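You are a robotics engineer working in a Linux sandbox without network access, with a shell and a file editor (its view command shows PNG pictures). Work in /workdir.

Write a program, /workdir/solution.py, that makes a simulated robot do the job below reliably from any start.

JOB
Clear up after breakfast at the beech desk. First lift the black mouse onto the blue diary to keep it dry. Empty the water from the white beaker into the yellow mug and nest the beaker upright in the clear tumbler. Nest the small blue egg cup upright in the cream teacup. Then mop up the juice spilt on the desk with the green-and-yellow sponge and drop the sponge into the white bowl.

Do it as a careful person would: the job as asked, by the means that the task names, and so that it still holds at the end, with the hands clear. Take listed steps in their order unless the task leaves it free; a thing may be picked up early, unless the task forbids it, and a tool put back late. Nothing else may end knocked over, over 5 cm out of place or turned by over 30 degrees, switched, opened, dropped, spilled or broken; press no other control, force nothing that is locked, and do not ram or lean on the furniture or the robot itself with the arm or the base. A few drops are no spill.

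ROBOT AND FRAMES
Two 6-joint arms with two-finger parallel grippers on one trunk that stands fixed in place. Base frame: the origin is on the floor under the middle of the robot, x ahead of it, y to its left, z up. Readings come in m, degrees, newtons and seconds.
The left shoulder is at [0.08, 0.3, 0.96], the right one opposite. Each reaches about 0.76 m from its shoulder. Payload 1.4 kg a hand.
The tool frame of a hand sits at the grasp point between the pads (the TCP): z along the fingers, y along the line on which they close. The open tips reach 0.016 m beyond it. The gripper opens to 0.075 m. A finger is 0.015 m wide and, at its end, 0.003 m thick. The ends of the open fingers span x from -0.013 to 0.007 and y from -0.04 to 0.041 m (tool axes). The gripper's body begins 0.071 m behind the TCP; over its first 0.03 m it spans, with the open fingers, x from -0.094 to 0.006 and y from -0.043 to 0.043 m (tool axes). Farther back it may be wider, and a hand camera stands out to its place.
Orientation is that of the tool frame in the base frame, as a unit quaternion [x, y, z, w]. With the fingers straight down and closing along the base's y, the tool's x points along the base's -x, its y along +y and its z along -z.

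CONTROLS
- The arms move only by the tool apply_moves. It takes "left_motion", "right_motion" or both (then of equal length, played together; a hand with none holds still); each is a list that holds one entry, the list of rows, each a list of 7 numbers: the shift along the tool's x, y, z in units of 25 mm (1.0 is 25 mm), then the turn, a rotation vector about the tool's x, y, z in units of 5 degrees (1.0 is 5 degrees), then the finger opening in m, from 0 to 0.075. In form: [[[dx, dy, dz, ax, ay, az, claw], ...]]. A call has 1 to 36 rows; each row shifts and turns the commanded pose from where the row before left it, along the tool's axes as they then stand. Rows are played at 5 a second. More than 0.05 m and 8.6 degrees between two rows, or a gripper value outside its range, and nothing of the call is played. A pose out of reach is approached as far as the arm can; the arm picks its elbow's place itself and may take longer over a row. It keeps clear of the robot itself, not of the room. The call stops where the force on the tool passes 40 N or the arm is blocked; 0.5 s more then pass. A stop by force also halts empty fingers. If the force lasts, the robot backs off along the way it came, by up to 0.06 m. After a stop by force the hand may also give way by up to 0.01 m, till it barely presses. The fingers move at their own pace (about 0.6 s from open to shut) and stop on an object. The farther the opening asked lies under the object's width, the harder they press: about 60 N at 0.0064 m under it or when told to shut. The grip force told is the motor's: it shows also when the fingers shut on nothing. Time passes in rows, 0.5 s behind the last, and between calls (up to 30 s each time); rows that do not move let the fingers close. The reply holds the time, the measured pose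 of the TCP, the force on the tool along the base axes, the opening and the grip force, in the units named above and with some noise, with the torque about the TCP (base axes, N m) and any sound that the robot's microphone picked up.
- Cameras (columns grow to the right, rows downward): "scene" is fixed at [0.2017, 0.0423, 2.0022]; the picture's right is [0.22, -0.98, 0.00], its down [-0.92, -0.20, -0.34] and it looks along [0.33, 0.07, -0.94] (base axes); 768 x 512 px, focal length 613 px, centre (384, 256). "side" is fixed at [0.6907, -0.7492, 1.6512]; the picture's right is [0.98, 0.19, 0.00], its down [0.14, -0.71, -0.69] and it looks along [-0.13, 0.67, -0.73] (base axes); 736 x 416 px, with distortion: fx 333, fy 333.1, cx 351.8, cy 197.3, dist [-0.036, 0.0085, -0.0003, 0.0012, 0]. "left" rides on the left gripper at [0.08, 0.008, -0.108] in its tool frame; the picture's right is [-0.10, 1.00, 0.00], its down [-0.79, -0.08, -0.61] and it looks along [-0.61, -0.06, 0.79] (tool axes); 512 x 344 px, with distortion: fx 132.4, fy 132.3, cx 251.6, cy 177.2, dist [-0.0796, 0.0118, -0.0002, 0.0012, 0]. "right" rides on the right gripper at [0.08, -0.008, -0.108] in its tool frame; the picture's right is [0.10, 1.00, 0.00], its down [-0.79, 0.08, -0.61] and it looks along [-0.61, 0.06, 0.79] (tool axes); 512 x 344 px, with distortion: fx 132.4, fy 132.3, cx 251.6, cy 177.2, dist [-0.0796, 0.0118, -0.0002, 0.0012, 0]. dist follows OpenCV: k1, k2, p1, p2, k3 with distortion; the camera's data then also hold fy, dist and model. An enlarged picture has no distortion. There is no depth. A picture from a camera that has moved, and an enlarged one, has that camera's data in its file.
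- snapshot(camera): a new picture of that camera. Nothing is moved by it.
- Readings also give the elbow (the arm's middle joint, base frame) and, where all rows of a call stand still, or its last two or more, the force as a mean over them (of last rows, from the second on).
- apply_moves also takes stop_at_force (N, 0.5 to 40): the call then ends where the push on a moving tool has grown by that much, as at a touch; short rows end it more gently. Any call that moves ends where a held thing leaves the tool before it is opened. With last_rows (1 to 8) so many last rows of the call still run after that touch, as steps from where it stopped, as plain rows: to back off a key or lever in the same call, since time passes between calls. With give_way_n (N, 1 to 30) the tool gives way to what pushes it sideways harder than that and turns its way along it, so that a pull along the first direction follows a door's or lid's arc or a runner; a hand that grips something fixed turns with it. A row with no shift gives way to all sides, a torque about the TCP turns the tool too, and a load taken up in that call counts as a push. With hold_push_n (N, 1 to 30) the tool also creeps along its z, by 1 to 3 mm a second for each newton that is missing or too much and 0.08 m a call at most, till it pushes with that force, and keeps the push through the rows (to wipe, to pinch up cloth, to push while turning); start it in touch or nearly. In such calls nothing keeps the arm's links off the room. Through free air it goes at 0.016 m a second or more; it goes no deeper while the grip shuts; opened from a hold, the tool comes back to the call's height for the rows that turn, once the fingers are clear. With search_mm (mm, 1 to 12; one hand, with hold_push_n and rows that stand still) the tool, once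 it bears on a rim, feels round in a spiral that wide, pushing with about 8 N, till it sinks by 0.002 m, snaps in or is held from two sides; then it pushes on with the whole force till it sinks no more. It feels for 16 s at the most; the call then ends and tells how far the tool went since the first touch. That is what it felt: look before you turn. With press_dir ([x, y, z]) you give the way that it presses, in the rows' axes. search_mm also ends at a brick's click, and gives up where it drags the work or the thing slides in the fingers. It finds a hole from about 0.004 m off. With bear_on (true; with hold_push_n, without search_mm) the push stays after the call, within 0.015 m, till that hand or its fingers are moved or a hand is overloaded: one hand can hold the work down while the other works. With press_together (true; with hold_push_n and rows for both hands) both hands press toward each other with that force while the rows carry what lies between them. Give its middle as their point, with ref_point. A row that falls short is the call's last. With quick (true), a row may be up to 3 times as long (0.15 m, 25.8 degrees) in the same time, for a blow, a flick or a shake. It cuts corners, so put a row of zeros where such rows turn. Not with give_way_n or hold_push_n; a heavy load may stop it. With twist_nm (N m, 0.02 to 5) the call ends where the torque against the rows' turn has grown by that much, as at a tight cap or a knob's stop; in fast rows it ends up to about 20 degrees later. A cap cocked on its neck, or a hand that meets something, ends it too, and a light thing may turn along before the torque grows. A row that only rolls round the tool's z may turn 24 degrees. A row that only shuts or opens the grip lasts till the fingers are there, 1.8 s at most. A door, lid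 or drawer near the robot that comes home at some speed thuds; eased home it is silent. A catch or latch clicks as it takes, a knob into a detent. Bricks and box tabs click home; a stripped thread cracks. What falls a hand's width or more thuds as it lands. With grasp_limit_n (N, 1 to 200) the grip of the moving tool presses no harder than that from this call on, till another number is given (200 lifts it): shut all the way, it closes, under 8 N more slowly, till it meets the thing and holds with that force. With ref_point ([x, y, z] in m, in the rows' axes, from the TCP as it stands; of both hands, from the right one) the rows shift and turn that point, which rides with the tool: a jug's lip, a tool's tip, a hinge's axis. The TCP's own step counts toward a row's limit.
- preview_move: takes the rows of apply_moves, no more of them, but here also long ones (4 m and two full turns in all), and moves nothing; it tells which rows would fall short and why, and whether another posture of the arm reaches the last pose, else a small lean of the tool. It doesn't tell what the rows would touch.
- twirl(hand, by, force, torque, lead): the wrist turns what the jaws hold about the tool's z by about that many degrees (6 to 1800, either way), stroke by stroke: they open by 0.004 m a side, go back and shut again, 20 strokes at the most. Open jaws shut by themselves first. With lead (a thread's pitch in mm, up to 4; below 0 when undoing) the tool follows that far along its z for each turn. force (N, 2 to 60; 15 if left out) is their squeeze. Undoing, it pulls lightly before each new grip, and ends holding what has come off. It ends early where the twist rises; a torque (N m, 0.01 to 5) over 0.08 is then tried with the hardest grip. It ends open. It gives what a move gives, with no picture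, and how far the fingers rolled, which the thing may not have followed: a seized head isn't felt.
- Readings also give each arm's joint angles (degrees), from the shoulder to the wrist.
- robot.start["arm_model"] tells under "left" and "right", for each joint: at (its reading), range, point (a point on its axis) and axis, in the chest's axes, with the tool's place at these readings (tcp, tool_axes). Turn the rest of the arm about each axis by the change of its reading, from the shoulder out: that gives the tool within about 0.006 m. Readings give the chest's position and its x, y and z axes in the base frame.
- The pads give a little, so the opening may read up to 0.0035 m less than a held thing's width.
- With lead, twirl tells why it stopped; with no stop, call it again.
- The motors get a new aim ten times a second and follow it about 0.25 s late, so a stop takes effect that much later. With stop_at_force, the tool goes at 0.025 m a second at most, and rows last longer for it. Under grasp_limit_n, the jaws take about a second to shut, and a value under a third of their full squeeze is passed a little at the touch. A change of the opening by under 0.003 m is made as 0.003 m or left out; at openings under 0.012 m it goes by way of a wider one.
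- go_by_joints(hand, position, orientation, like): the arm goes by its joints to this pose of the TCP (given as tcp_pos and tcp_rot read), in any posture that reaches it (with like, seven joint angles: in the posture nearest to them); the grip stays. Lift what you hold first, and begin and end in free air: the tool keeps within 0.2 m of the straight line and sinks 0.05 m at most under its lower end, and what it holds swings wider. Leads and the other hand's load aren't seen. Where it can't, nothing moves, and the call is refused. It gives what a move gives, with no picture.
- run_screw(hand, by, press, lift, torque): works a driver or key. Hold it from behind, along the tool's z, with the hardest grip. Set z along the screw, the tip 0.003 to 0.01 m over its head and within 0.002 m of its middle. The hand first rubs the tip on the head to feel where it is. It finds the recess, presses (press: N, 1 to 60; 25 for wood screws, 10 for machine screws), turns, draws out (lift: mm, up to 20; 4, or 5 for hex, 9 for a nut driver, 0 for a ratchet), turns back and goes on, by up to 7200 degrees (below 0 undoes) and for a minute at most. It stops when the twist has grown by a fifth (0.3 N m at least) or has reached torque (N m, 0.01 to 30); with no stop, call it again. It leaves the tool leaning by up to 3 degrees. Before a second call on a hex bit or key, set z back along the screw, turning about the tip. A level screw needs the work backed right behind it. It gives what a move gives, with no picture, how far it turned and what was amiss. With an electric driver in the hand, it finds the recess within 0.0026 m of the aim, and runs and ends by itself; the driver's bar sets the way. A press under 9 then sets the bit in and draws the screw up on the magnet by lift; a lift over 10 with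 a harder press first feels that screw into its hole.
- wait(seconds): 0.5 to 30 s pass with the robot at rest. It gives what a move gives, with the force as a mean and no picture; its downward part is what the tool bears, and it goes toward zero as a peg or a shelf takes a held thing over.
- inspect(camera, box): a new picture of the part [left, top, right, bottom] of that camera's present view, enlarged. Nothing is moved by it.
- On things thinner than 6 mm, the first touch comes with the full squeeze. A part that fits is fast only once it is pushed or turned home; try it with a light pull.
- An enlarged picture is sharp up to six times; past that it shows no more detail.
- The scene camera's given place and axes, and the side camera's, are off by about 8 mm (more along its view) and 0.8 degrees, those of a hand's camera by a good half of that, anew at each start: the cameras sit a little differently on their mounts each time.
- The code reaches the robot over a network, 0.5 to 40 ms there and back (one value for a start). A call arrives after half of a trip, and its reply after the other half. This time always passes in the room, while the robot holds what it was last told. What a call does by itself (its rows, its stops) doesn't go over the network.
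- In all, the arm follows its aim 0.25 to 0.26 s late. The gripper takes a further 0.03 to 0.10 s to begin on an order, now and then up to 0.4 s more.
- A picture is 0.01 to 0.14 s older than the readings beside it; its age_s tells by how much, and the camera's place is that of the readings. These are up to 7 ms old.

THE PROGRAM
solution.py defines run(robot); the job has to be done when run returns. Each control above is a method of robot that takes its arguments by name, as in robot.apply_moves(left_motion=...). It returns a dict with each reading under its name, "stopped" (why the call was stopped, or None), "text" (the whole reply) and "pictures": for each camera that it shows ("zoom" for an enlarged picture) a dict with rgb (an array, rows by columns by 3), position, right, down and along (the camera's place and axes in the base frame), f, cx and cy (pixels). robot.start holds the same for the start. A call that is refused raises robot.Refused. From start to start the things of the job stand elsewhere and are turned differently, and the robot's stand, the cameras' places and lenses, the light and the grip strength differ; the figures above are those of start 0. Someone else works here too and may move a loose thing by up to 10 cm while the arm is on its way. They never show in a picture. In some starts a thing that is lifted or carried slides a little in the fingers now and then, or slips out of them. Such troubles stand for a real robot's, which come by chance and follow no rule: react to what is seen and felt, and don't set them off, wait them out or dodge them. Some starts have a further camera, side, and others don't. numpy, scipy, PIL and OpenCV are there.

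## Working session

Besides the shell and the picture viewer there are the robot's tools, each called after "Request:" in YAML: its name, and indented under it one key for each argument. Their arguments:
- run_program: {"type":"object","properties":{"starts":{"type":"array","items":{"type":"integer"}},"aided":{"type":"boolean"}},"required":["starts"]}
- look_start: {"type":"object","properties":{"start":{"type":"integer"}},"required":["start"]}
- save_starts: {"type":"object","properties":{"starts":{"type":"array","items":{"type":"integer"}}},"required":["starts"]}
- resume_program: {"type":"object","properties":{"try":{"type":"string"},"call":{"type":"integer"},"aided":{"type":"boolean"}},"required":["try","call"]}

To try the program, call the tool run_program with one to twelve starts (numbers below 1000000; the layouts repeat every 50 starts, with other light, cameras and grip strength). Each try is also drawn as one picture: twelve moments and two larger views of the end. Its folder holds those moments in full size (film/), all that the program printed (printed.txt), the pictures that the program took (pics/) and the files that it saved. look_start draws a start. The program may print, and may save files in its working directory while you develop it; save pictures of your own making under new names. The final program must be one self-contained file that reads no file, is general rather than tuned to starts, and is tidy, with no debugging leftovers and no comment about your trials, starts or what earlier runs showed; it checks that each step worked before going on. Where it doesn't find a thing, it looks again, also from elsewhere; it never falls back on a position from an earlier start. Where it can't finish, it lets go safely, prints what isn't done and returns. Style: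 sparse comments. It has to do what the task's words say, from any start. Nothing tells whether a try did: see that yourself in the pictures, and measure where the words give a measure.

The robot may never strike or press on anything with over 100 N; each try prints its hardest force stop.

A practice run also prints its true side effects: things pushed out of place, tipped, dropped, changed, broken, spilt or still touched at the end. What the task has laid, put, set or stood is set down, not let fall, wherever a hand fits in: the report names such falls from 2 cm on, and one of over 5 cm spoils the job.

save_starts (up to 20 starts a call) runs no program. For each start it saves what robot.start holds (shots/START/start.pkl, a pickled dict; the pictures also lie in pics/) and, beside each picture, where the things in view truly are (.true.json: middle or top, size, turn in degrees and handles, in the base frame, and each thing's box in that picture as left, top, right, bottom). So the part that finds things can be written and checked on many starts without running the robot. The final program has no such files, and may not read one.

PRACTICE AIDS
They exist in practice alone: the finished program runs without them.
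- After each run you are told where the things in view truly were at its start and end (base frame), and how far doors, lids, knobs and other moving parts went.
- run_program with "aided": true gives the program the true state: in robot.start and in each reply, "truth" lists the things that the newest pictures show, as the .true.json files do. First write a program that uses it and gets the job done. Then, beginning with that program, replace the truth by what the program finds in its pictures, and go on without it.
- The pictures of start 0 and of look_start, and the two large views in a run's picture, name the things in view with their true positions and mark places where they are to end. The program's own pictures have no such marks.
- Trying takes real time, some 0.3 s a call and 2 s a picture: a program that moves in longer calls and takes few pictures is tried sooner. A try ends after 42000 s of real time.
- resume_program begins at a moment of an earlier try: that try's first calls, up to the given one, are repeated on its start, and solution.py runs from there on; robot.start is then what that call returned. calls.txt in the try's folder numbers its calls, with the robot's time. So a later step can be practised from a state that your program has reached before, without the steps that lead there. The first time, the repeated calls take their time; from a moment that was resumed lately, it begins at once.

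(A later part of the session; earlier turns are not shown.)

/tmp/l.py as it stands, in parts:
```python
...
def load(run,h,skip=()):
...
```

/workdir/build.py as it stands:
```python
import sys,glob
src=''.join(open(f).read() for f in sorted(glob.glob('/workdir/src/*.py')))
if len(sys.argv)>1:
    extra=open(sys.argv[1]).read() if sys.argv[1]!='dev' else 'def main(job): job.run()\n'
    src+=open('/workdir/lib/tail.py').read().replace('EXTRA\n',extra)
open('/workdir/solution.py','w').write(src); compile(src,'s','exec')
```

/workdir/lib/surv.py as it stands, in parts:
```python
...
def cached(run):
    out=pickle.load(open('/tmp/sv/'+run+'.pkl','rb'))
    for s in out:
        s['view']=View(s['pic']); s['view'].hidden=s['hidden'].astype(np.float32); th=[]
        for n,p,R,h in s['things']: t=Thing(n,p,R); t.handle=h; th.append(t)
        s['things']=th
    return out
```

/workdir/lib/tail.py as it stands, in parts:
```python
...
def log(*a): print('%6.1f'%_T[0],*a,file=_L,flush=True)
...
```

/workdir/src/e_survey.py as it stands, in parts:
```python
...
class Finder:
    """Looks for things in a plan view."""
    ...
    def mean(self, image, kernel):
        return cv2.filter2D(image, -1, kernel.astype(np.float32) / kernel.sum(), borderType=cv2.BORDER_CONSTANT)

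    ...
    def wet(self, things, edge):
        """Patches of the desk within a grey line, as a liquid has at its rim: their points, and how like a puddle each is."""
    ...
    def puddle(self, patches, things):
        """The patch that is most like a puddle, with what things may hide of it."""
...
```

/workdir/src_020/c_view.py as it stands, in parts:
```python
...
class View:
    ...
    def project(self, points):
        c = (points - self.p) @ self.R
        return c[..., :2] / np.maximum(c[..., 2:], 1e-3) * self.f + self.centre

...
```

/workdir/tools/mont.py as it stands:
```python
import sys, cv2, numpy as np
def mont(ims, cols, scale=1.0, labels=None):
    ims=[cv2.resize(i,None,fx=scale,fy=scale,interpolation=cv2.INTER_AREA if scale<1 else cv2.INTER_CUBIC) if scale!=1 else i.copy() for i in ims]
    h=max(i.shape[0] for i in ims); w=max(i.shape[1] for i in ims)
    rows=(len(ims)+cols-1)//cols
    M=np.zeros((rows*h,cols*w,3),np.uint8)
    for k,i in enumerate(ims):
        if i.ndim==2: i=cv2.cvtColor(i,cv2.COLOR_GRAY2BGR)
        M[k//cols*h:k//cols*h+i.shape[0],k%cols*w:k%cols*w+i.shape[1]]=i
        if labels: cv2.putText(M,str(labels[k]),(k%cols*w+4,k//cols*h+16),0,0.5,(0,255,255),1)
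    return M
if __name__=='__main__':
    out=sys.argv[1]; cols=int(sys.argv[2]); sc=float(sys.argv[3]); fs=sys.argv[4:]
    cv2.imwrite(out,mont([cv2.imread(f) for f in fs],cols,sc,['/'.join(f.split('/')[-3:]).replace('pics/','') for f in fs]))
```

```bash
cd /workdir; cat lib/surv.py; cat tools/cache_surveys.py; cat tools/after.py; sed -n '/^SOLE/,$p' src/g_plan.py; cat exp/e7.py; cat lib/tail.py
```

```text
from dev import *
def surveys(run):
    "list of (time, views) of the overhead surveys of a run"
    pics=pickle.load(open('/workdir/runs/'+run+'/pics.pkl','rb')); out=[]
    for T,n,k,p,tr in pics:
        if 'scene' in p: out.append((T,[p['scene']]))
        elif k['camera']=='scene' and out and out[-1][0]==T and len(out[-1][1])<8: out[-1][1].append(p['zoom'])
    return out
def cached(run):
    out=pickle.load(open('/tmp/sv/'+run+'.pkl','rb'))
    for s in out:
        s['view']=View(s['pic']); s['view'].hidden=s['hidden'].astype(np.float32); th=[]
        for n,p,R,h in s['things']: t=Thing(n,p,R); t.handle=h; th.append(t)
        s['things']=th
    return out
"stores plan views + things of each survey in /tmp/sv/RUN.pkl"
import sys,re,os; sys.path.insert(0,'/workdir/lib')
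from surv import *
os.makedirs('/tmp/sv',exist_ok=True)
for run in sys.argv[1:]:
    run=run.rstrip('/').split('/')[-1]; out=[]; lift=None
    lines=open('/workdir/runs/'+run+'/log.txt').readlines()
    L={float(l.split()[0]):l for l in lines if ' survey' in l}; tm=min([float(l.split()[0]) for l in lines if '== mop' in l],default=1e9)
    job=Job.__new__(Job); job.scene=Scene(); job.hands=[]; edge=None; done=set()
    for T,P in surveys(run):
        if T not in L or T in done: continue
        done.add(T); views=[View(p) for p in P]
        if lift is None: f=Finder(plan_view(views)); lift=f.height_error(list(job.locate(f,{}).values()))
        f=Finder(plan_view(views,lift)); job.scene.hosts={}; job.scene.things=job.locate(f,{}); edge=edge or f.front_edge(); v=f.view
        out.append(dict(T=T,after=T>tm,pic=dict(rgb=v.raw.astype(np.float16),f=v.f,cx=v.centre[0]+.5,cy=v.centre[1]+.5,position=v.p,right=v.R[:,0],down=v.R[:,1],along=v.R[:,2]),hidden=v.hidden>.5,edge=edge,things=[(t.name,t.p,t.R,t.handle) for t in job.scene.things.values()]))
    pickle.dump(out,open('/tmp/sv/'+run+'.pkl','wb'))
"crop of the last overhead tiles around mug/tumbler/puddle: python3 tools/after.py runs..."
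import sys,re; sys.path.insert(0,'/workdir/lib')
from dev import *
ims=[]
for run in sys.argv[1:]:
    pics=pickle.load(open(run+'/pics.pkl','rb'))
    k=max(i for i,p in enumerate(pics) if 'scene' in p[3])
    views=[View(pics[k][3]['scene'])]+[View(p[3]['zoom']) for p in pics[k+1:] if p[2]['camera']=='scene']
    v=plan_view(views); L=[l for l in open(run+'/log.txt') if ' survey' in l][-1]
    m=np.array(re.search(r'mug\((-?\d+),(-?\d+)',L).groups()+(790,),float)/1000
    u=int(v.project(m)[0]); im=np.clip(v.raw*1.35,0,255).astype(np.uint8)[130:450,max(u-340,0):max(u-340,0)+560,::-1].copy()
    cv2.putText(im,run[5:],(3,15),0,0.5,(0,255,255)); ims.append(cv2.resize(im,None,fx=1.25,fy=1.25,interpolation=cv2.INTER_CUBIC))
ims+=[ims[0]*0]*(len(ims)%2)
cv2.imwrite('view/a.png',np.vstack([np.hstack(ims[i:i+2]) for i in range(0,len(ims),2)]))
SOLE = np.array([0.038, 0.013])


def grid(*axes):
    return [a.ravel() for a in np.meshgrid(*axes, indexing="ij")]


def tip_drop(R, width=OPEN):
    """How far the fingers reach below the TCP."""
    balls, fingers = hand_points(width, 1)
    return np.max(balls[:fingers, 3] - R[..., 2, :] @ balls[:fingers, :3].T, -1)


def in_hand(thing, p, R):
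    axes = about(2, bearing(np.cross(R[:, 1], UP))) if thing.name in CUPS else thing.R
    return thing.moved(R.T @ (thing.p - p), R.T @ axes)


def hand_pose(held, p, R):
    """The tool's poses that put the held thing at these poses."""
    axes = R @ held.R.T
    return p - axes @ held.p, axes


def centred(hand, thing, p, R):
    """Shifts poses along the closing line till both open fingers keep as far from the thing, and tells how far."""
    balls, fingers = hand_points(OPEN, hand.side)
    gaps = gap(thing, p[:, None] + balls[:fingers, :3] @ R.swapaxes(1, 2)) - balls[:fingers, 3]
    first, second = gaps.reshape(len(p), 2, -1).min(2).T
    return p + unit(R[:, :, 1] * [1, 1, 0]) * (first - second)[:, None] / 2, (first + second) / 2


def grips(hand, scene, thing):
    """Ways to take a thing from above, the easiest of each lean: cost, place of the TCP, tool axes."""
    if thing.name in CUPS:
        pitch, bank, heading = grid(np.arange(5, 76, 5.0), [0.0], hand.outward(thing.p) + np.arange(-84, 85, 7))
        cost = 0.5 * ((heading - hand.outward(thing.p)) / 60) ** 2
    else:
        pitch, bank, flip, skew = grid(np.arange(-20, 66, 5.0), np.arange(-10, 11, 5.0), [0, 180], np.arange(-8, 9, 4))
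        heading = thing.yaw + flip + skew
        cost = 2 * (bank / 10) ** 2 + (skew / 8) ** 2
    R = tool(heading, pitch, bank)
    p = thing.p + UP * (tip_drop(R) + TIP_HEIGHT[thing.name] - 0.003 * ramp(np.abs(bank), 0, 10))[:, None]
    if thing.name == "beaker":
        # Held by the fingers' ends, it pours past them.
        p -= level(heading) * 0.007 * ramp(pitch, 20, 50)[:, None]
    elif thing.name not in CUPS:
        p, room = centred(hand, thing, p, R)
        cost += 5 * ramp(room, 0.005, 0.003) ** 2 + NO * (room < 0.003)
    cost += ((pitch - (55 if thing.name == "beaker" else 30)) / 20) ** 2
    for lift, weight in ((HOVER, 0.5), (0, 1), (HOVER / 2, 0.5)):
        ok = cost < NO
        cost[ok] += weight * hand.strain(scene, p[ok] + UP * lift, R[ok], OPEN, touch=[thing.name])
    best = {}
    for k in np.argsort(cost):
        if cost[k] < NO / 2:
            best.setdefault((pitch[k], bank[k]), (float(cost[k]), p[k], R[k]))
    return list(best.values())


def placing(hand, scene, held, host, near=None):
    """The easiest way to stand the held thing on or in its host: cost, and the tool's poses over it and there."""
    spot = host.p + UP * FLOOR[host.name]
    shifts = [0.0]
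    if host.name == "diary":
        shifts = np.arange(-0.02, 0.051, 0.01)
    yaw, short, shift = grid(np.arange(0, 360, 6.0), DROPS if host.name in CUPS else [0.0], shifts)
    along = host.R[:, 0] * np.sign(host.R[:, 0] @ scene.edge[1])
    spots = spot + along * shift[:, None]
    p, R = hand_pose(held, spots + UP * short[:, None], about(2, yaw))
    lift = host.top[2] + 0.02 - spot[2] - short
    cost = 6 * (short / 0.015) ** 2 + ((shift - 0.015 * (host.name == "diary")) / 0.04) ** 2
    cost += 0.5 * (wrap(np.degrees(np.arctan2(-R[:, 0, 1], R[:, 1, 1])) - hand.outward(spot)) / 60) ** 2
    if host.name == "diary":
        cost += 6 * np.sin(np.radians(yaw - host.yaw)) ** 2
    if near is not None:
        cost += 20 * norm(R[:, :, 1] - near[:, 1])
    width = GRIP_WIDTH[held.name]
    cost += 0.5 * hand.strain(scene, p + UP * lift[:, None], R, width, held)
    ok = cost < NO / 2
    if ok.any():
        cost[ok] += hand.strain(scene, p[ok], R[ok], min(width + 0.006, OPEN), hollow=[host.name], wanted=(0.004, 0.02, 1))
    k = np.argmin(cost)
    return float(cost[k]), (p[k] + UP * lift[k], R[k]), (p[k], R[k]), float(short[k])


def pour_poses(held, mug, toward, lip, extra):
    """The tool's poses as the beaker tips toward a heading over a point of its rim, which stays by the mug."""
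    toward, lip = np.asarray(toward)[..., None], np.asarray(lip)[..., None]
    R = about(2, toward) @ about(1, TILTS) @ about(2, -lip)
    spot = mug.top - level(toward) * LIP_SHORT[:, None] + UP * (LIP_HIGH + extra)[..., None]
    rim = level(lip) * held.radius + UP * held.height
    return hand_pose(held, spot - (R @ rim[..., None])[..., 0], R)


def pouring(hand, scene, held, mug):
    """The easiest way to empty the held beaker into the mug: cost, and the arguments for pour_poses."""
    toward, lip = grid(np.arange(0, 360, 10.0), LIPS)
    ok = hand.joints(*pour_poses(held, mug, toward, lip, 0))[1].min(1) > 0
    if not ok.any():
        return NO, None
    toward, lip, extras = toward[ok], lip[ok], np.array([0, 0.008, 0.016, 0.026, 0.04, 0.06])
    costs = np.array([hand.strain(scene, *pour_poses(held, mug, toward, lip, extra), GRIP_WIDTH["beaker"], held,
                                  wanted=(0.012, 0.018, 0.008)) + (extra / np.where(TILTS > 20, 0.025, 0.06)) ** 2
                      for extra in extras])
    total = costs.min(0).mean(1) + costs.min(0).max(1) + np.interp(np.abs(lip), [30, 45, 60, 70, 80, 90], [1, 0, 1, 3.5, 14, 35])
    k = np.argmin(total)
    return float(total[k]), (toward[k], lip[k], extras[costs[:, k].argmin(0)])


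def best_grip(hand, scene, thing, later, to_beat=NO / 2):
    """The grip that is easiest together with what comes later: cost, place of the TCP, tool axes."""
    best = to_beat, None, None
    others = scene.without(thing.name)
    for cost, p, R in grips(hand, scene, thing):
        if cost < best[0]:
            cost += later(hand, others, in_hand(thing, p, R))
            best = min(best, (cost, p, R), key=lambda grip: grip[0])
    return best


def free_spots(scene, thing, spots, yaws):
    """How far the thing would keep from the others and from the desk's edge at these places."""
    points = spots[:, None] + surface_points(thing.name) @ about(2, yaws).swapaxes(1, 2)
    return np.minimum(scene.gaps(points, [thing.name]).min(1), (spots - scene.edge[0]) @ scene.edge[1] - 0.035)


def presses(hand, scene, thing, opening):
    """Ways to set the fingertips on top of a thing: their costs, places of the TCP and tool axes."""
    pitch, skew = grid(np.arange(10, 71, 5.0), np.arange(-180, 180, 7.5))
    R = tool(thing.yaw + skew, pitch)
    toe = 0.015 * R[:, :, 2] + 0.003 * R[:, :, 0]
    p = thing.p - toe * [1, 1, 0] + UP * (thing.height + tip_drop(R))[:, None]
    sideways = opening / 2 * np.abs(np.cos(np.radians(skew)))
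    cost = 2 * hand.strain(scene, p + UP * 0.03, R, opening, touch=[thing.name]) + ((pitch - 30) / 30) ** 2
    cost += 3 * ramp(sideways, 0.012, 0.02) ** 2 + NO * (sideways > 0.02)
    return cost[cost < NO], p[cost < NO], R[cost < NO]


def crowding(scene, thing, spots, yaws):
    """The cost of pushing a thing past the others, along ways given step by step."""
    room = np.array([free_spots(scene, thing, *step) for step in zip(spots, yaws)])
    least = np.minimum.accumulate(room[1:])
    return 8 * np.maximum(1 - least / 0.025, 0) ** 2 + NO * (least < np.minimum(room[0], 0.012) - 0.002)


def prospect(hand, scene, thing, later):
    """The cost of taking a thing from a new place; where that is high, it is the lower the nearer and straighter it lies."""
    crosswise = wrap(hand.outward(thing.p) - thing.yaw, 180)
    again = AGAIN + (crosswise / 30) ** 2 + max(norm((thing.p - hand.chain.base)[:2]) - 0.55, 0) / 0.01
    return best_grip(hand, scene.adding(thing), thing, later, again)[0]


def dragging(hand, scene, thing, later, to_beat):
    """A way to turn and draw a soft thing, pressed with the fingertips, to where it is easier to take.

    Returns the cost, the opening and the tool's poses, the first of them clear of the thing.
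    """
    others, outward = scene.without(thing.name), hand.outward(thing.p)
    crosswise = wrap(outward - thing.yaw, 180)
    twist, near, aside = grid(np.arange(-75, 76, 15.0), [0, 0.02, 0.04, 0.07, 0.1], np.arange(-0.06, 0.061, 0.03))
    shift = level(outward + 90) * aside[:, None] - level(outward) * near[:, None]
    steps = np.linspace(0, 1, 9)
    cost = (twist / 60) ** 2 + norm(shift) / 0.05
    cost += crowding(scene, thing, thing.p + shift * steps[:, None, None], thing.yaw + twist * steps[:, None])[-1]
    guess = cost + (wrap(crosswise - twist, 180) / 30) ** 2 + norm((thing.p + shift - hand.chain.base)[:, :2]) / 0.02
    options = [(opening, *presses(hand, scene, thing, opening)) for opening in (0.056, 0.03)]

    best = to_beat, None, None
    for k in np.argsort(guess)[:90]:
        turns, then = about(2, twist[k] * steps), None
        for opening, start, p, R in options:
            total = cost[k] + start + (opening < 0.04) * (1 + (twist[k] / 20) ** 2)
            worth = total < best[0]
            if not worth.any():
                continue
            places = thing.p + shift[k] * steps[:, None] + np.einsum("sij,nj->nsi", turns, p[worth] - thing.p)
            axes = turns @ R[worth][:, None]
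            total = total[worth] + hand.strain(others, places - UP * 0.006, axes, opening, wanted=(0.016, 0.035, 1)).max(1)
            i = np.argmin(total)
            if total[i] < best[0] and then is None:
                there = thing.moved(thing.p + SLIP * shift[k], about(2, SLIP * twist[k]) @ thing.R)
                then = prospect(hand, scene, there, later)
            if then is not None and total[i] + then < best[0]:
                poses = [(places[i, 0] + UP * PRESS, axes[i, 0]), *zip(places[i] - UP * PRESS, axes[i])]
                best = total[i] + then, opening, poses
    return best


def fingers_beside(hand, mouse, angle, R):
    """Places of the TCP where shut fingers just touch the mouse at an angle of its outline, how far short of
    that point their tips stay, and the direction away from it."""
    half = PIECES[mouse.name][0].max(0) * [1, 1, 0]
    balls, fingers = hand_points(SHUT, hand.side)
    out, standoffs = mouse.R @ unit(half[[1, 0, 2]] * level(angle)), np.arange(0, 0.021, 0.002)
    p = mouse.p + mouse.R @ (half * level(angle)) + UP * (0.009 + tip_drop(R, SHUT))[:, None] - 0.014 * R[:, :, 2] * [1, 1, 0]
    tips = p[:, None] + balls[:fingers, :3] @ R.swapaxes(1, 2)
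    clear = np.array([(gap(mouse, tips + out * standoff) - balls[:fingers, 3]).min(1) > 0 for standoff in standoffs])
    short = np.where(clear.any(0), standoffs[clear.argmax(0)], 1.0)
    return p + out * short[:, None], short, out


def turning(hand, scene, thing, later, to_beat):
    """A way to turn the mouse, with shut fingers that push one end round. Returns what dragging returns."""
    outward, twists, best = hand.outward(thing.p), np.arange(0, 91, 10.0), (to_beat, None, None)
    for angle, sense in ((45.0, -1), (135.0, 1), (-45.0, 1), (-135.0, -1)):
        heading, pitch, roll = grid(np.arange(-45, 46, 7.5), np.arange(20, 71, 5.0), np.arange(-90, 91, 30))
        R = tool(outward + heading, pitch) @ about(2, roll)
        ease = ((pitch - 30) / 30) ** 2 + (roll / 90) ** 2 + 0.5 * (heading / 60) ** 2
        p, _, out = fingers_beside(hand, thing, angle, R)
        paths = (p + out * 0.009)[:, None]
        cost = ease + hand.strain(scene, paths + UP * [[0], [0.035]], R[:, None], SHUT, touch=[thing.name]).max(1)
        pivot = thing.p + thing.R @ (PIVOT * np.sign(level(angle)))
        stages = [thing.moved(pivot + T @ (thing.p - pivot), T @ thing.R) for T in about(2, sense * twists)]
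        crowded = crowding(scene, thing, [stage.p[None] for stage in stages], [[stage.yaw] for stage in stages])[:, 0]
        then, pushes_away = [], out @ level(outward) < 0
        for k, stage in enumerate(stages):
            paths, R, ease, cost = (part[cost < best[0]] for part in (paths, R, ease, cost))
            if not len(R):
                break
            p, short, out = fingers_beside(hand, stage, angle, R)
            paths = np.concatenate([paths, p[:, None]], 1)
            cost = np.maximum(cost, ease + (short / 0.01) ** 2 + hand.strain(scene.adding(stage), p, R, SHUT, touch=[thing.name]))
            then.append(prospect(hand, scene, stage, later))
            then[k] += 15 * (then[k] > AGAIN and pushes_away)
            if k > 1:
                # The fingers slide along it a little, so it turns less than they do.
                total = cost.min() + crowded[k - 1] + k / 6 + np.interp(k * np.array([0.75, 0.88, 1]), range(k + 1), then).mean()
                i = np.argmin(cost)
                if total < best[0]:
                    best = total, SHUT, [(place, R[i]) for place in (*paths[i], p[i] + out * 0.004)]
    return best


def taking(hand, scene, thing, later, may_nudge=True):
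    """The easier of a grip and a nudge: the cost, then the grip's pose or else the nudge's opening and poses."""
    cost, p, R = best_grip(hand, scene, thing, later)
    if may_nudge and cost > 7 and thing.name not in CUPS and norm((thing.p - hand.chain.base)[:2]) < 0.8:
        easier, opening, poses = (turning if thing.name == "mouse" else dragging)(hand, scene, thing, later, cost - 1)
        if poses:
            return easier, None, (opening, poses)
    return cost, (p, R), None


def parking_spot(hand, scene, held, toward, avoid):
    """A free spot on the desk, near one point and clear of others, where the hand can stand what it holds."""
    x, y = grid(np.arange(0.06, 0.2, 0.015), np.arange(-0.6, 0.6, 0.015))
    spots = scene.edge[0] + scene.edge[1] * x[:, None] + np.cross(UP, scene.edge[1]) * y[:, None]
    room = scene.gaps(spots + UP * 0.015) - held.radius
    if len(avoid):
        room = np.minimum(room, norm(spots[:, None] - avoid).min(1) - held.radius)
    costs = 30 * norm(spots - toward) + 10 * ramp(room, 0.06, 0.015) ** 2 + NO * (room < 0.015)
    costs += NO * (norm((spots - hand.chain.base)[:, :2]) > 0.64)
    best = NO / 2, None
    for k in np.argsort(costs)[:30]:
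        if costs[k] < best[0]:
            spot = Thing("spot", spots[k])
            best = min(best, (costs[k] + placing(hand, scene, held, spot)[0], spot), key=lambda pair: pair[0])
    return best[1]


def lane_strokes(flat, lanes, stops, cost):
    """Covers points lane by lane from one side: the cost, and each stroke's lane and its first and last stop."""
    runs = [(i, run[cost[i, run] <= 3]) for i in range(len(lanes))
            for run in np.split(np.arange(len(stops)), np.flatnonzero(cost[i] > 3))]
    left, total, found = np.ones(len(flat), bool), 0.0, []
    while left.any() and len(found) < 3:
        options, urge = [], np.exp((flat[left, 0].min() - flat[:, 0]) / 0.02)
        for i, run in runs:
            under = left & (np.abs(flat[:, 0] - lanes[i]) < SOLE[0]) & (len(run) > 0)
            if under.any():
                under &= (flat[:, 1] > stops[run[0]] - SOLE[1]) & (flat[:, 1] < stops[run[-1]] + SOLE[1])
            if under.any():
                ends = np.sort([flat[under, 1].min() + SOLE[1] / 2, flat[under, 1].max() - SOLE[1] / 2])
                ends = np.clip(np.round((ends - stops[0]) / (stops[1] - stops[0])).astype(int), run[0], run[-1])
                effort = cost[i, ends[0]:ends[1] + 1].max() / 3 + ((lanes[i] - flat[:, 0].mean()) / 0.03) ** 2
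                options.append((effort - 60 * urge[under].sum() / urge[left].sum(), effort, under, (i, ends)))
        if not options:
            break
        _, effort, under, stroke = min(options, key=lambda option: option[0])
        left, total = left & ~under, total + effort + 1.5
        found.append(stroke)
    return total + 60 * left.mean(), found


def strokes(hand, scene, wet):
    """Strokes across the held sponge's width that cover the wet points: its axes, and its places at their ends."""
    best = NO, None, []
    for yaw in np.arange(0, 360, 15.0):
        R = about(2, yaw)
        flat = (wet @ R)[:, :2]
        lanes, stops = (np.arange(low - 0.8 * half, high + half, 0.005) for low, high, half in zip(flat.min(0), flat.max(0), SOLE))
        places = np.stack(np.broadcast_arrays(lanes[:, None], stops, DESK), -1) @ R.T
        p, axes = hand_pose(hand.held, places, R)
        if hand.joints(p.mean((0, 1)), axes)[1] < 0:
            continue
        cost = hand.strain(scene, p + UP * 0.02, axes, hand.width, hand.held, wanted=(0.018, 0.025, 0.018))
        cost = np.maximum(cost, hand.strain(scene, p, axes, hand.width, wanted=(0.012, 0.025, 1)))
        cost += 3 * ramp((places - scene.edge[0]) @ scene.edge[1], 0.03, 0) ** 2
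        total, found = lane_strokes(flat, lanes, stops, cost)
        total += (wrap(bearing(np.cross(axes[:, 1], UP)) - hand.outward(wet.mean(0))) / 50) ** 2
        ends = [sorted(places[stroke], key=lambda end: end @ scene.edge[1]) for stroke in found]
        best = min(best, (total, R, ends), key=lambda plan: plan[0])
    return best[1:]
def main(job):
    n=[0]; nd=Job.nudge
    def nudge(j,hand,name,opening,poses):
        n[0]+=1
        if n[0]>8: raise Hopeless('enough')
        t=j.scene.things[name]; log('plan nudge',len(poses),'from',poses[0][0]*1000,'to',poses[-1][0]*1000,hpb(poses[0][1]),hpb(poses[-1][1]))
        rise=Hand.rise
        def r(h,*a,**k):
            film(j,'n%d'%n[0],t.p,0.13); Hand.rise=rise; return rise(h,*a,**k)
        Hand.rise=r
        try: return nd(j,hand,name,opening,poses)
        finally: Hand.rise=rise
    Job.nudge=nudge
    ez=Job.easiest
    def easiest(j,scene,name,*a,**k):
        r=ez(j,scene,name,*a,**k); log('easiest',name,'%.1f'%r[0],'grip' if r[1] else 'nudge',r[3].name); return r
    Job.easiest=easiest
    po=Job.pour
    def pour(j,hand,plan): log('pour plan',plan); return po(j,hand,plan)
    Job.pour=pour
    job.run()


# ===== dev harness =====
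import pickle, time, traceback, sys, os
np.set_printoptions(precision=1,suppress=True,linewidth=200)
_L=open('log.txt','w'); _N=[0]; _T=[0.]
def log(*a): print('%6.1f'%_T[0],*a,file=_L,flush=True)
def hpb(R):
    h=np.degrees(np.arctan2(-R[0,1],R[1,1])); L=about(2,-h)@R@DOWN; return np.array([h,np.degrees(np.arctan2(-L[0,2],L[0,0])),np.degrees(np.arcsin(R[2,1]))])
def _draw(view,things):
    img=np.clip(view.rgb*1.3,0,255).astype(np.uint8)[...,::-1].copy(); img[view.hidden>.5,0]=np.minimum(img[view.hidden>.5,0].astype(int)+40,255)
    for t in things:
        P=tumbler_lines(view,t)[0] if t.name=='tumbler' else outline(view,t)[0]
        for u in view.project(P): cv2.circle(img,tuple(np.round(u*4).astype(int)),3,(255,0,255),-1,shift=2)
    return img
_ag=agreement; _last=[]
def agreement(view,things,only=None):
    r=_ag(view,things,only)
    if only is None and view.size[0]<900: _last.append((_draw(view,things),r))
    return r
def _wrap(cls,name,before=None,after=None):
    f=getattr(cls,name)
    def g(self,*a,**k):
        st=before(self,*a,**k) if before else None
        try: r=f(self,*a,**k); return r
        finally:
            if after: after(self,st,*a,**k)
    setattr(cls,name,g)
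def _lb(job,hand,focus=None,*a,**k): _last.clear(); return hand.pose,(job.scene.things[focus].p if focus in job.scene.things else None),hand.held
def _la(job,st,hand,focus=None,*a,**k):
    _N[0]+=1; (p0,R0),f0,h0=st; p,R=hand.pose
    if _last: cv2.imwrite('look%03d.jpg'%_N[0],np.minimum(_last[0][0],_last[-1][0])//2+np.maximum(_last[0][0],_last[-1][0])//2 if len(_last)>1 else _last[0][0])
    s='look%03d %s d%s r%s'%(_N[0],hand.name[0],(p-p0)*1000,np.degrees(turn_of(R@R0.T)))
    if f0 is not None and focus in job.scene.things: s+=' f%s'%((job.scene.things[focus].p-f0)[:2]*1000)
    if h0 is not None and hand.held: 
        o=lambda h:h.p-h.R[:,2]*(h.p@h.R[:,2]); s+=' held%s%s w%.1f'%(-(hand.held.R.T@hand.held.p)*1000,np.degrees(turn_of(hand.held.R@h0.R.T)),hand.width*1000)
    log(s,' '.join('%s:%.2f/%d'%(n[:3],a,b) for _,r in _last for n,(a,b) in r.items() if b>15))
_wrap(Job,'look',_lb,_la)
def _ma(hand,st,*poses,**k):
    p,R=hand.pose; log('  move',hand.name[0],len(poses),poses[-1][0]*1000,hpb(poses[-1][1]),'err',(p-poses[-1][0])*1000,'%.1f'%np.degrees(norm(turn_of(R.T@poses[-1][1]))),'F',np.array(hand.reading[hand.name+'_contact_force']))
_wrap(Hand,'move',None,_ma)
_wrap(Hand,'grip',None,lambda h,st,o,*a,**k:log('  grip',h.name[0],'%.1f -> %.1f F %.1f'%(o*1000,h.width*1000,h.reading[h.name+'_gripper_force'])))
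def _sa(job,st):
    _N[0]+=1; sc=job.scene
    if sc.view is None: return
    im=_draw(sc.view,list(sc.things.values()))
    if job.wet is not None:
        for u in sc.view.project(job.wet): im[int(round(u[1])),int(round(u[0]))]=(255,255,0)
    cv2.imwrite('survey%03d.jpg'%_N[0],im)
    log('survey%03d'%_N[0],list(sc.hosts),'wet',None if job.wet is None else len(job.wet),'missing',[n for n in NAMES if n not in sc.things],' '.join('%s(%.0f,%.0f%s)'%(n[:3],*t.p[:2]*1000,'' if n in CUPS else ',%.0f'%t.yaw) for n,t in sc.things.items()))
_wrap(Job,'survey',None,_sa)
for _n in ('nudge','grasp','put','pour','mop','set_aside','wipe'): _wrap(Job,_n,lambda j,h,*a,_n=_n,**k:log('==',_n,h.name,a[0] if a and isinstance(a[0],str) else getattr(a[0],'name','') if a else ''))
_wrap(Job,'recover',lambda j:isinstance(sys.exc_info()[1],Trouble) or log('!! Error',traceback.format_exc()))
_ti=Trouble.__init__
def _tinit(self,*a): log('!! Trouble',*a); _ti(self,*a)
Trouble.__init__=_tinit
class Spy:
    def __init__(s,r): s.r=r; s.start=r.start; s.Refused=r.Refused; s.pics=[]; s.moves=[]; s.cost={}
    def __getattr__(s,n):
        f=getattr(s.r,n)
        def g(**k):
            t0=time.time(); r=f(**k); c=s.cost.setdefault(n+k.get('camera','')[:1],[0,0]); c[0]+=1; c[1]+=int(time.time()-t0+.5)
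            if n not in('inspect','preview_move'): s.moves.append((n,k,{a:b for a,b in r.items() if a not in('pictures','truth')}))
            _T[0]=r.get('time',_T[0]) or _T[0]
            if n in('inspect','snapshot'): s.pics.append((_T[0],_N[0]+1,k,r['pictures'],r.get('truth')))
            for key in r:
                if 'sound' in key and r[key]: log('SOUND',r[key])
            return r
        return g
def film(job,tag,hand=None,half=0.13,cams=('side','scene')):
    "outside views of the hand"
    p=hand.pose[0] if hand is not None and not isinstance(hand,np.ndarray) else hand
    for c in cams:
        if c in job.robot.start['pictures']:
            v=View(job.robot.start['pictures'][c]); u=v.project(p); d=half*v.f/v.depth(p)
            box=np.clip(np.r_[u-d,u+d],0,np.r_[v.size,v.size]-1)
            try: cv2.imwrite('film_%s_%s.jpg'%(tag,c),job.zoom(c,box)['rgb'][...,::-1])
            except Exception as e: log('film',e)
EXTRA
def run(robot):
    spy=Spy(robot); t0=time.time()
    try: main(Job(spy))
    except Exception: log(traceback.format_exc()); print(traceback.format_exc()[-600:])
    finally: pickle.dump([p for p in spy.pics if p[2]['camera']!='side'],open('pics.pkl','wb')); pickle.dump((spy.moves,{a:b for a,b in robot.start.items() if a!='pictures'}),open('moves.pkl','wb')); log(spy.cost); print('sim %.0f real %.0f'%(_T[0],time.time()-t0))
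```

```bash
cd /workdir; cat src/a_base.py; sed -n 1,110p src/c_view.py
```

```text
"""Clears the breakfast desk: mouse onto diary, water into mug, cups nested, juice mopped up."""
import contextlib
import copy
import functools
import itertools

import cv2
import numpy as np
from scipy.spatial.transform import Rotation

DESK = 0.79
UP = np.array([0.0, 0.0, 1.0])


class Trouble(Exception):
    """A step did not work out and cannot go on as planned."""


class Hopeless(Trouble):
    """A step that is not worth another try."""


def unit(v):
    v = np.asarray(v, float)
    return v / (np.linalg.norm(v, axis=-1, keepdims=True) + 1e-12)


def norm(v):
    return np.linalg.norm(v, axis=-1)


def turn(vector):
    return Rotation.from_rotvec(vector).as_matrix()


def turn_of(matrix):
    return Rotation.from_matrix(matrix).as_rotvec()


def about(axis, degrees):
    a, i, j = np.radians(degrees), (axis + 1) % 3, (axis + 2) % 3
    R = np.zeros(np.shape(a) + (3, 3))
    R[..., axis, axis] = 1
    R[..., i, i] = R[..., j, j] = np.cos(a)
    R[..., j, i], R[..., i, j] = np.sin(a), -np.sin(a)
    return R


def level(degrees):
    a = np.radians(degrees)
    return np.stack([np.cos(a), np.sin(a), 0 * a], -1)


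def bearing(v):
    return float(np.degrees(np.arctan2(v[1], v[0])))


def wrap(degrees, period=360):
    return (degrees + period / 2) % period - period / 2


def ramp(x, low, high):
    return np.clip((x - low) / (high - low), 0, 1)


# ---------------------------------------------------------------- pictures

class View:
    """An undistorted picture with its camera, and how much each pixel looks like each colour."""

    def __init__(self, picture):
        self.raw = picture["rgb"].astype(np.float32)
        self.rgb = cv2.GaussianBlur(self.raw, (0, 0), 0.7)
        self.size = np.array(self.rgb.shape[1::-1])
        self.f = float(picture["f"])
        self.centre = np.array([picture["cx"], picture["cy"]], float) - 0.5
        self.p = np.array(picture["position"], float)
        self.R = Rotation.from_matrix(np.array([picture[k] for k in ("right", "down", "along")]).T).as_matrix()
        self.hidden = np.zeros(self.rgb.shape[:2], np.float32)

    def like(self):
        return colours(self.rgb)

    def project(self, points):
        c = (points - self.p) @ self.R
        return c[..., :2] / np.maximum(c[..., 2:], 1e-3) * self.f + self.centre

    def depth(self, points):
        return (points - self.p) @ self.R[:, 2]

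    def rays(self, uv):
        xy = (np.asarray(uv, float) - self.centre) / self.f
        return np.concatenate([xy, np.ones_like(xy[..., :1])], -1) @ self.R.T

    def on_plane(self, uv, z):
        rays = self.rays(uv)
        return self.p + rays * (z - self.p[2]) / rays[..., 2:]

    def within(self, uv, margin=0):
        return np.all((uv >= margin) & (uv <= self.size - 1 - margin), -1)

    def shift(self, by, rotation, pivot):
        self.p = pivot + rotation @ (self.p - pivot) + by
        self.R = rotation @ self.R


def sample(image, uv, outside=None):
    flat = np.ascontiguousarray(uv.reshape(-1, uv.shape[-2], 2) if uv.ndim > 2 else uv[None], np.float32)
    border = cv2.BORDER_REPLICATE if outside is None else cv2.BORDER_CONSTANT
    got = cv2.remap(image, flat, None, cv2.INTER_LINEAR, borderMode=border, borderValue=outside or 0)
    return got.reshape(uv.shape[:-1] + image.shape[2:])


def disc(radius):
    return cv2.getStructuringElement(cv2.MORPH_ELLIPSE, (2 * radius + 1, 2 * radius + 1))


def colours(rgb):
    hue, sat, val = cv2.split(cv2.cvtColor(rgb / 255, cv2.COLOR_RGB2HSV))

    def band(low, high, soft):
        return ramp(hue, low - soft, low) * ramp(hue, high + soft, high)

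    like = {
        "wood": band(22, 37, 5) * ramp(sat, 0.3, 0.42) * ramp(val, 0.1, 0.18),
        "yellow": band(45, 65, 5) * ramp(sat, 0.35, 0.55) * ramp(val, 0.08, 0.15),
        "blue": band(210, 245, 12) * ramp(sat, 0.25, 0.42) * ramp(val, 0.08, 0.16),
        "green": band(95, 170, 20) * ramp(sat, 0.22, 0.4) * ramp(val, 0.04, 0.09),
        "white": ramp(sat, 0.42, 0.28) * ramp(val, 0.14, 0.24),
    }
    like["foam"] = np.maximum(like["green"], like["yellow"])
    like["yellow cup"] = np.maximum(like["yellow"], 0.5 * like["white"])
    like["blue cup"] = np.maximum(like["blue"], 0.5 * like["white"])
    like["black"] = ramp(val, 0.36, 0.22) * np.maximum(ramp(sat, 0.5, 0.35), ramp(val, 0.16, 0.1))
    return {k: v.astype(np.float32) for k, v in like.items()}


def hull_of(view, points):
    points = points[view.depth(points) > 0.01]
    if len(points) < 6:
        return None
    uv = view.project(points)
    order = cv2.convexHull(uv.astype(np.float32), returnPoints=False)[:, 0]
    return (points[order], uv[order]) if len(order) > 2 else None


def paint(view, mask, points):
    hull = hull_of(view, points)
    if hull:
        cv2.fillConvexPoly(mask, np.round(np.clip(hull[1], -8000, 8000) * 4).astype(np.int32), 1, shift=2)


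def outline(view, thing, spacing=5.0):
    """Points on a thing's silhouette within the picture, with their outward normals there."""
    hulls = [h for h in (hull_of(view, piece) for piece in thing.pieces()) if h]
    points, normals = [np.zeros((0, 3))], [np.zeros((0, 2))]
    for k, (X, uv) in enumerate(hulls):
        side = np.roll(uv, -1, 0) - uv
        along = np.r_[0, np.cumsum(norm(side))]
        at = np.arange(0.5, along[-1], max(along[-1] / 600, spacing))
        i = np.searchsorted(along, at) - 1
        t = (at - along[i]) / (along[i + 1] - along[i])
        A, B = X[i], np.roll(X, -1, 0)[i]
        t = (t * view.depth(A) / (t * view.depth(A) + (1 - t) * view.depth(B)))[:, None]
        P = A * (1 - t) + B * t
        keep = view.within(view.project(P), 4) & (view.depth(P) > 0.03)
        if thing.name.startswith("finger"):
            keep &= P[:, 2] > -0.007
        if len(hulls) == 2:
            other = hulls[1 - k][1].astype(np.float32)
            keep &= np.array([cv2.pointPolygonTest(other, tuple(u), True) < -3 for u in view.project(P).tolist()], bool)
            height = (P - thing.p) @ thing.R[:, 2]
```

```bash
cd /workdir; export OMP_NUM_THREADS=1; python3 build.py; cp -r src src_022; mkdir -p cache; cp /tmp/sv/*.pkl cache/ ; du -sh cache
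cat > tools/ba.py <<'E'
"before/after crops round the puddle"
import sys,os,glob; sys.path.insert(0,'/workdir/lib')
from surv import *
def centre(S):
    best=None
    for s in S:
        if s['after']: continue
        f=Finder(s['view']); p=f.puddle(f.wet(s['things'],s['edge']),s['things'])
        if p is not None and (best is None or len(p)>len(best)): best=p
    return best
def crop(v,c,h=90):
    u=np.round(v.project(c)).astype(int); im=np.pad(v.raw,((h,h),(h,h),(0,0)),mode='edge')[u[1]:u[1]+2*h,u[0]:u[0]+2*h]
    m=np.median(im.reshape(-1,3),0)
    return np.clip(128+np.log((im+4)/(m+4))*420,0,255).astype(np.uint8)[...,::-1]
C={}
for f in sorted(glob.glob('/tmp/sv/*.pkl')):
    run=os.path.basename(f)[:-4]; S=cached(run); p=centre(S); C[run]=p.mean(0)
    b=[s for s in S if not s['after']][-1]; a=S[-1]
    im=np.hstack([crop(b['view'],C[run]),crop(a['view'],C[run])]).copy()
    cv2.putText(im,run+' %d'%len(p),(3,12),0,0.45,(0,0,0),1); cv2.imwrite('/tmp/ba_%s.png'%run,im)
pickle.dump(C,open('/tmp/centres.pkl','wb'))
E
python3 tools/ba.py; python3 tools/mont.py view/a.png 4 1.25 $(ls /tmp/ba_*.png | head -16); python3 tools/mont.py view/b.png 4 1.25 $(ls /tmp/ba_*.png | tail -16)
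```

```text
1.5G	cache
```

View /workdir/view/a.png

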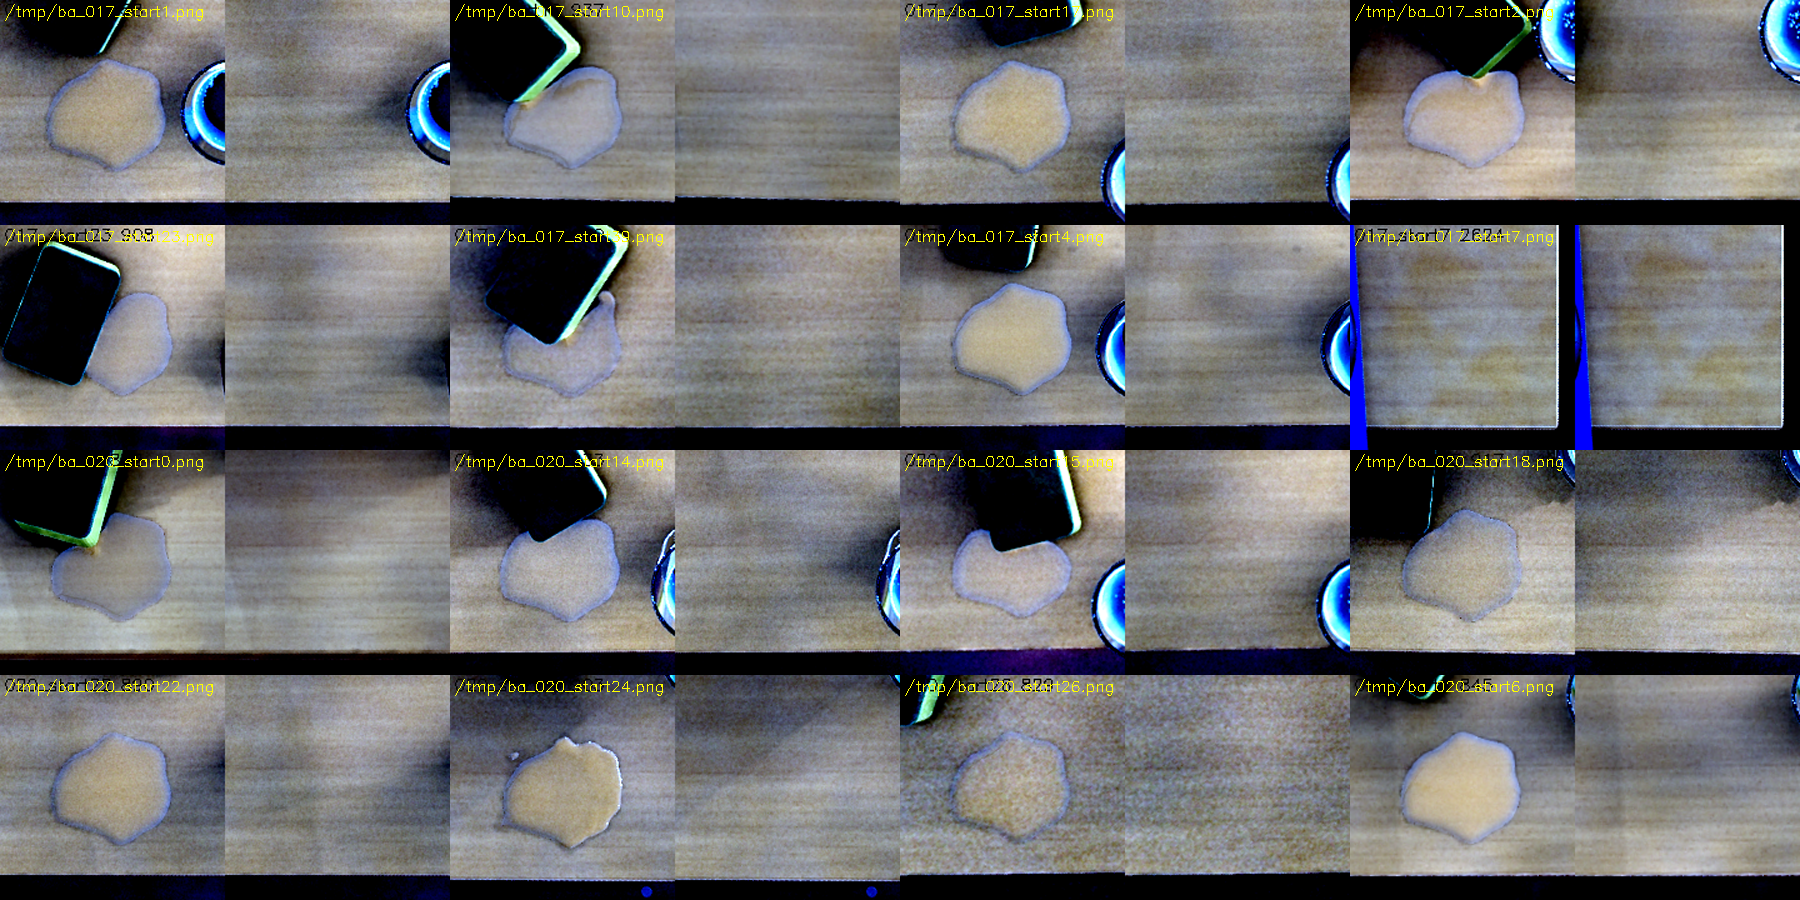

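View /workdir/view/b.png

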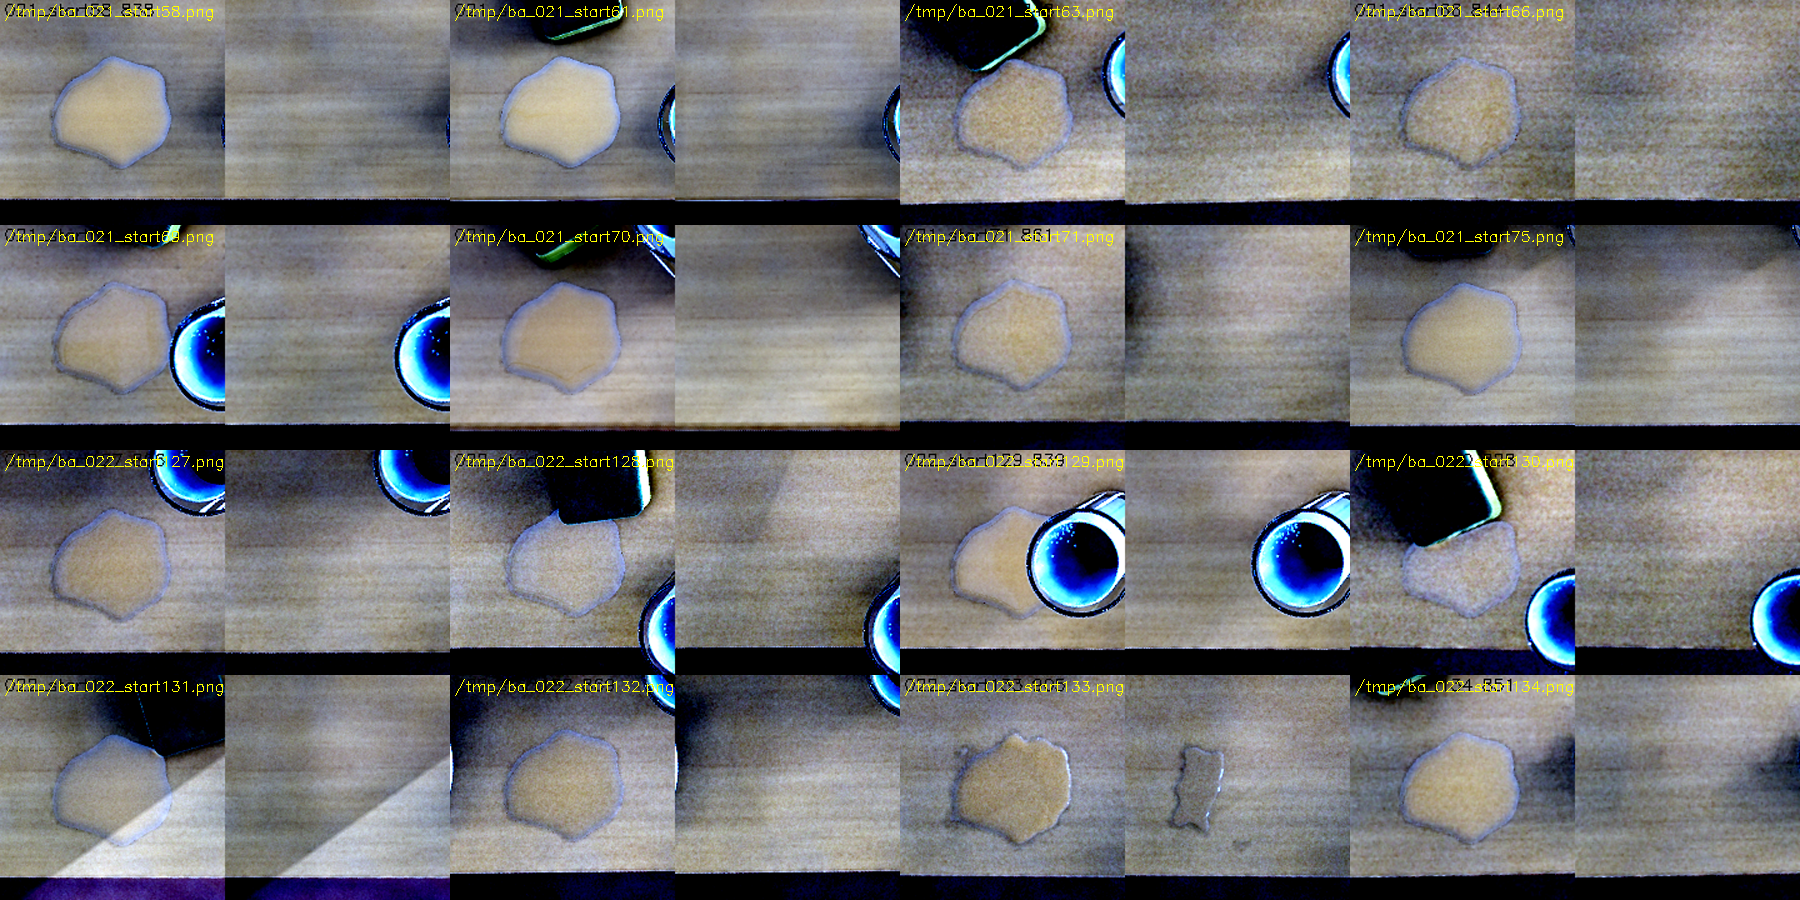

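```bash
cd /workdir; df -h . /tmp; du -sh runs
```

```text
Filesystem      Size  Used Avail Use% Mounted on
/dev/vda        252G   11G   71G  13% /
/dev/vda        252G   11G   71G  13% /
5.9G	runs
```

```bash
cd /workdir; export OMP_NUM_THREADS=1; rm -rf cache; cat > /tmp/t.py <<'E'
import sys,os,glob; sys.path.insert(0,'/workdir/lib')
from surv import *
C=pickle.load(open('/tmp/centres.pkl','rb'))
def crop(v,c,h=80):
    u=np.round(v.project(c)).astype(int); im=np.pad(v.raw,((h,h),(h,h),(0,0)),mode='edge')[u[1]:u[1]+2*h,u[0]:u[0]+2*h]
    m=np.median(im.reshape(-1,3),0)
    return cv2.resize(np.clip(128+np.log((im+4)/(m+4))*420,0,255).astype(np.uint8)[...,::-1],None,fx=1.6,fy=1.6,interpolation=cv2.INTER_CUBIC)
rows=[]
for run in ('020_start24','022_start133','022_start130','017_start7'):
    S=cached(run)
    if run=='017_start7':
        f=Finder(S[0]['view']); C[run]=f.puddle(f.wet(S[0]['things'],S[0]['edge']),S[0]['things']).mean(0)
    print(run,[(s['T'],s['after']) for s in S])
    r=[crop(s['view'],C[run]) for s in S]; r=r[:3]+r[3:][-4:]; r+= [r[0]*0]*(7-len(r)); rows.append(np.hstack(r))
cv2.imwrite('view/a.png',np.vstack(rows)); pickle.dump(C,open('/tmp/centres.pkl','wb'))
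print({k:np.round(v[:2],3).tolist() for k,v in C.items()})
E
python3 /tmp/t.py
```

```text
020_start24 [(3.5, False), (54.4, False), (119.7, False), (154.5, False), (206.6, True), (228.6, True)]
022_start133 [(3.5, False), (52.3, False), (126.9, False), (135.2, False), (168.1, False), (206.9, True), (227.6, True)]
022_start130 [(3.5, False), (40.7, False), (71.9, False), (137.2, False), (167.7, False), (192.6, False), (251.2, True), (270.4, True), (289.0, True)]
017_start7 [(3.5, False), (55.5, False), (115.9, False), (151.5, False), (179.7, False), (235.0, True), (254.9, True)]
{'017_start1': [0.579, 0.36], '017_start10': [0.596, 0.257], '017_start17': [0.569, 0.356], '017_start2': [0.599, 0.35], '017_start23': [0.595, 0.386], '017_start39': [0.577, 0.255], '017_start4': [0.585, 0.254], '017_start7': [0.527, 0.358], '020_start0': [0.575, 0.326], '020_start14': [0.513, 0.38], '020_start15': [0.572, 0.263], '020_start18': [0.534, 0.322], '020_start22': [0.581, 0.319], '020_start24': [0.53, 0.351], '020_start26': [0.519, 0.326], '020_start6': [0.515, 0.274], '021_start58': [0.519, 0.376], '021_start61': [0.522, 0.27], '021_start63': [0.503, 0.342], '021_start66': [0.531, 0.278], '021_start69': [0.512, 0.359], '021_start70': [0.536, 0.269], '021_start71': [0.52, 0.315], '021_start75': [0.529, 0.305], '022_start127': [0.53, 0.375], '022_start128': [0.535, 0.309], '022_start129': [0.528, 0.331], '022_start130': [0.545, 0.319], '022_start131': [0.571, 0.315], '022_start132': [0.529, 0.388], '022_start133': [0.535, 0.317], '022_start134': [0.588, 0.328]}
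```

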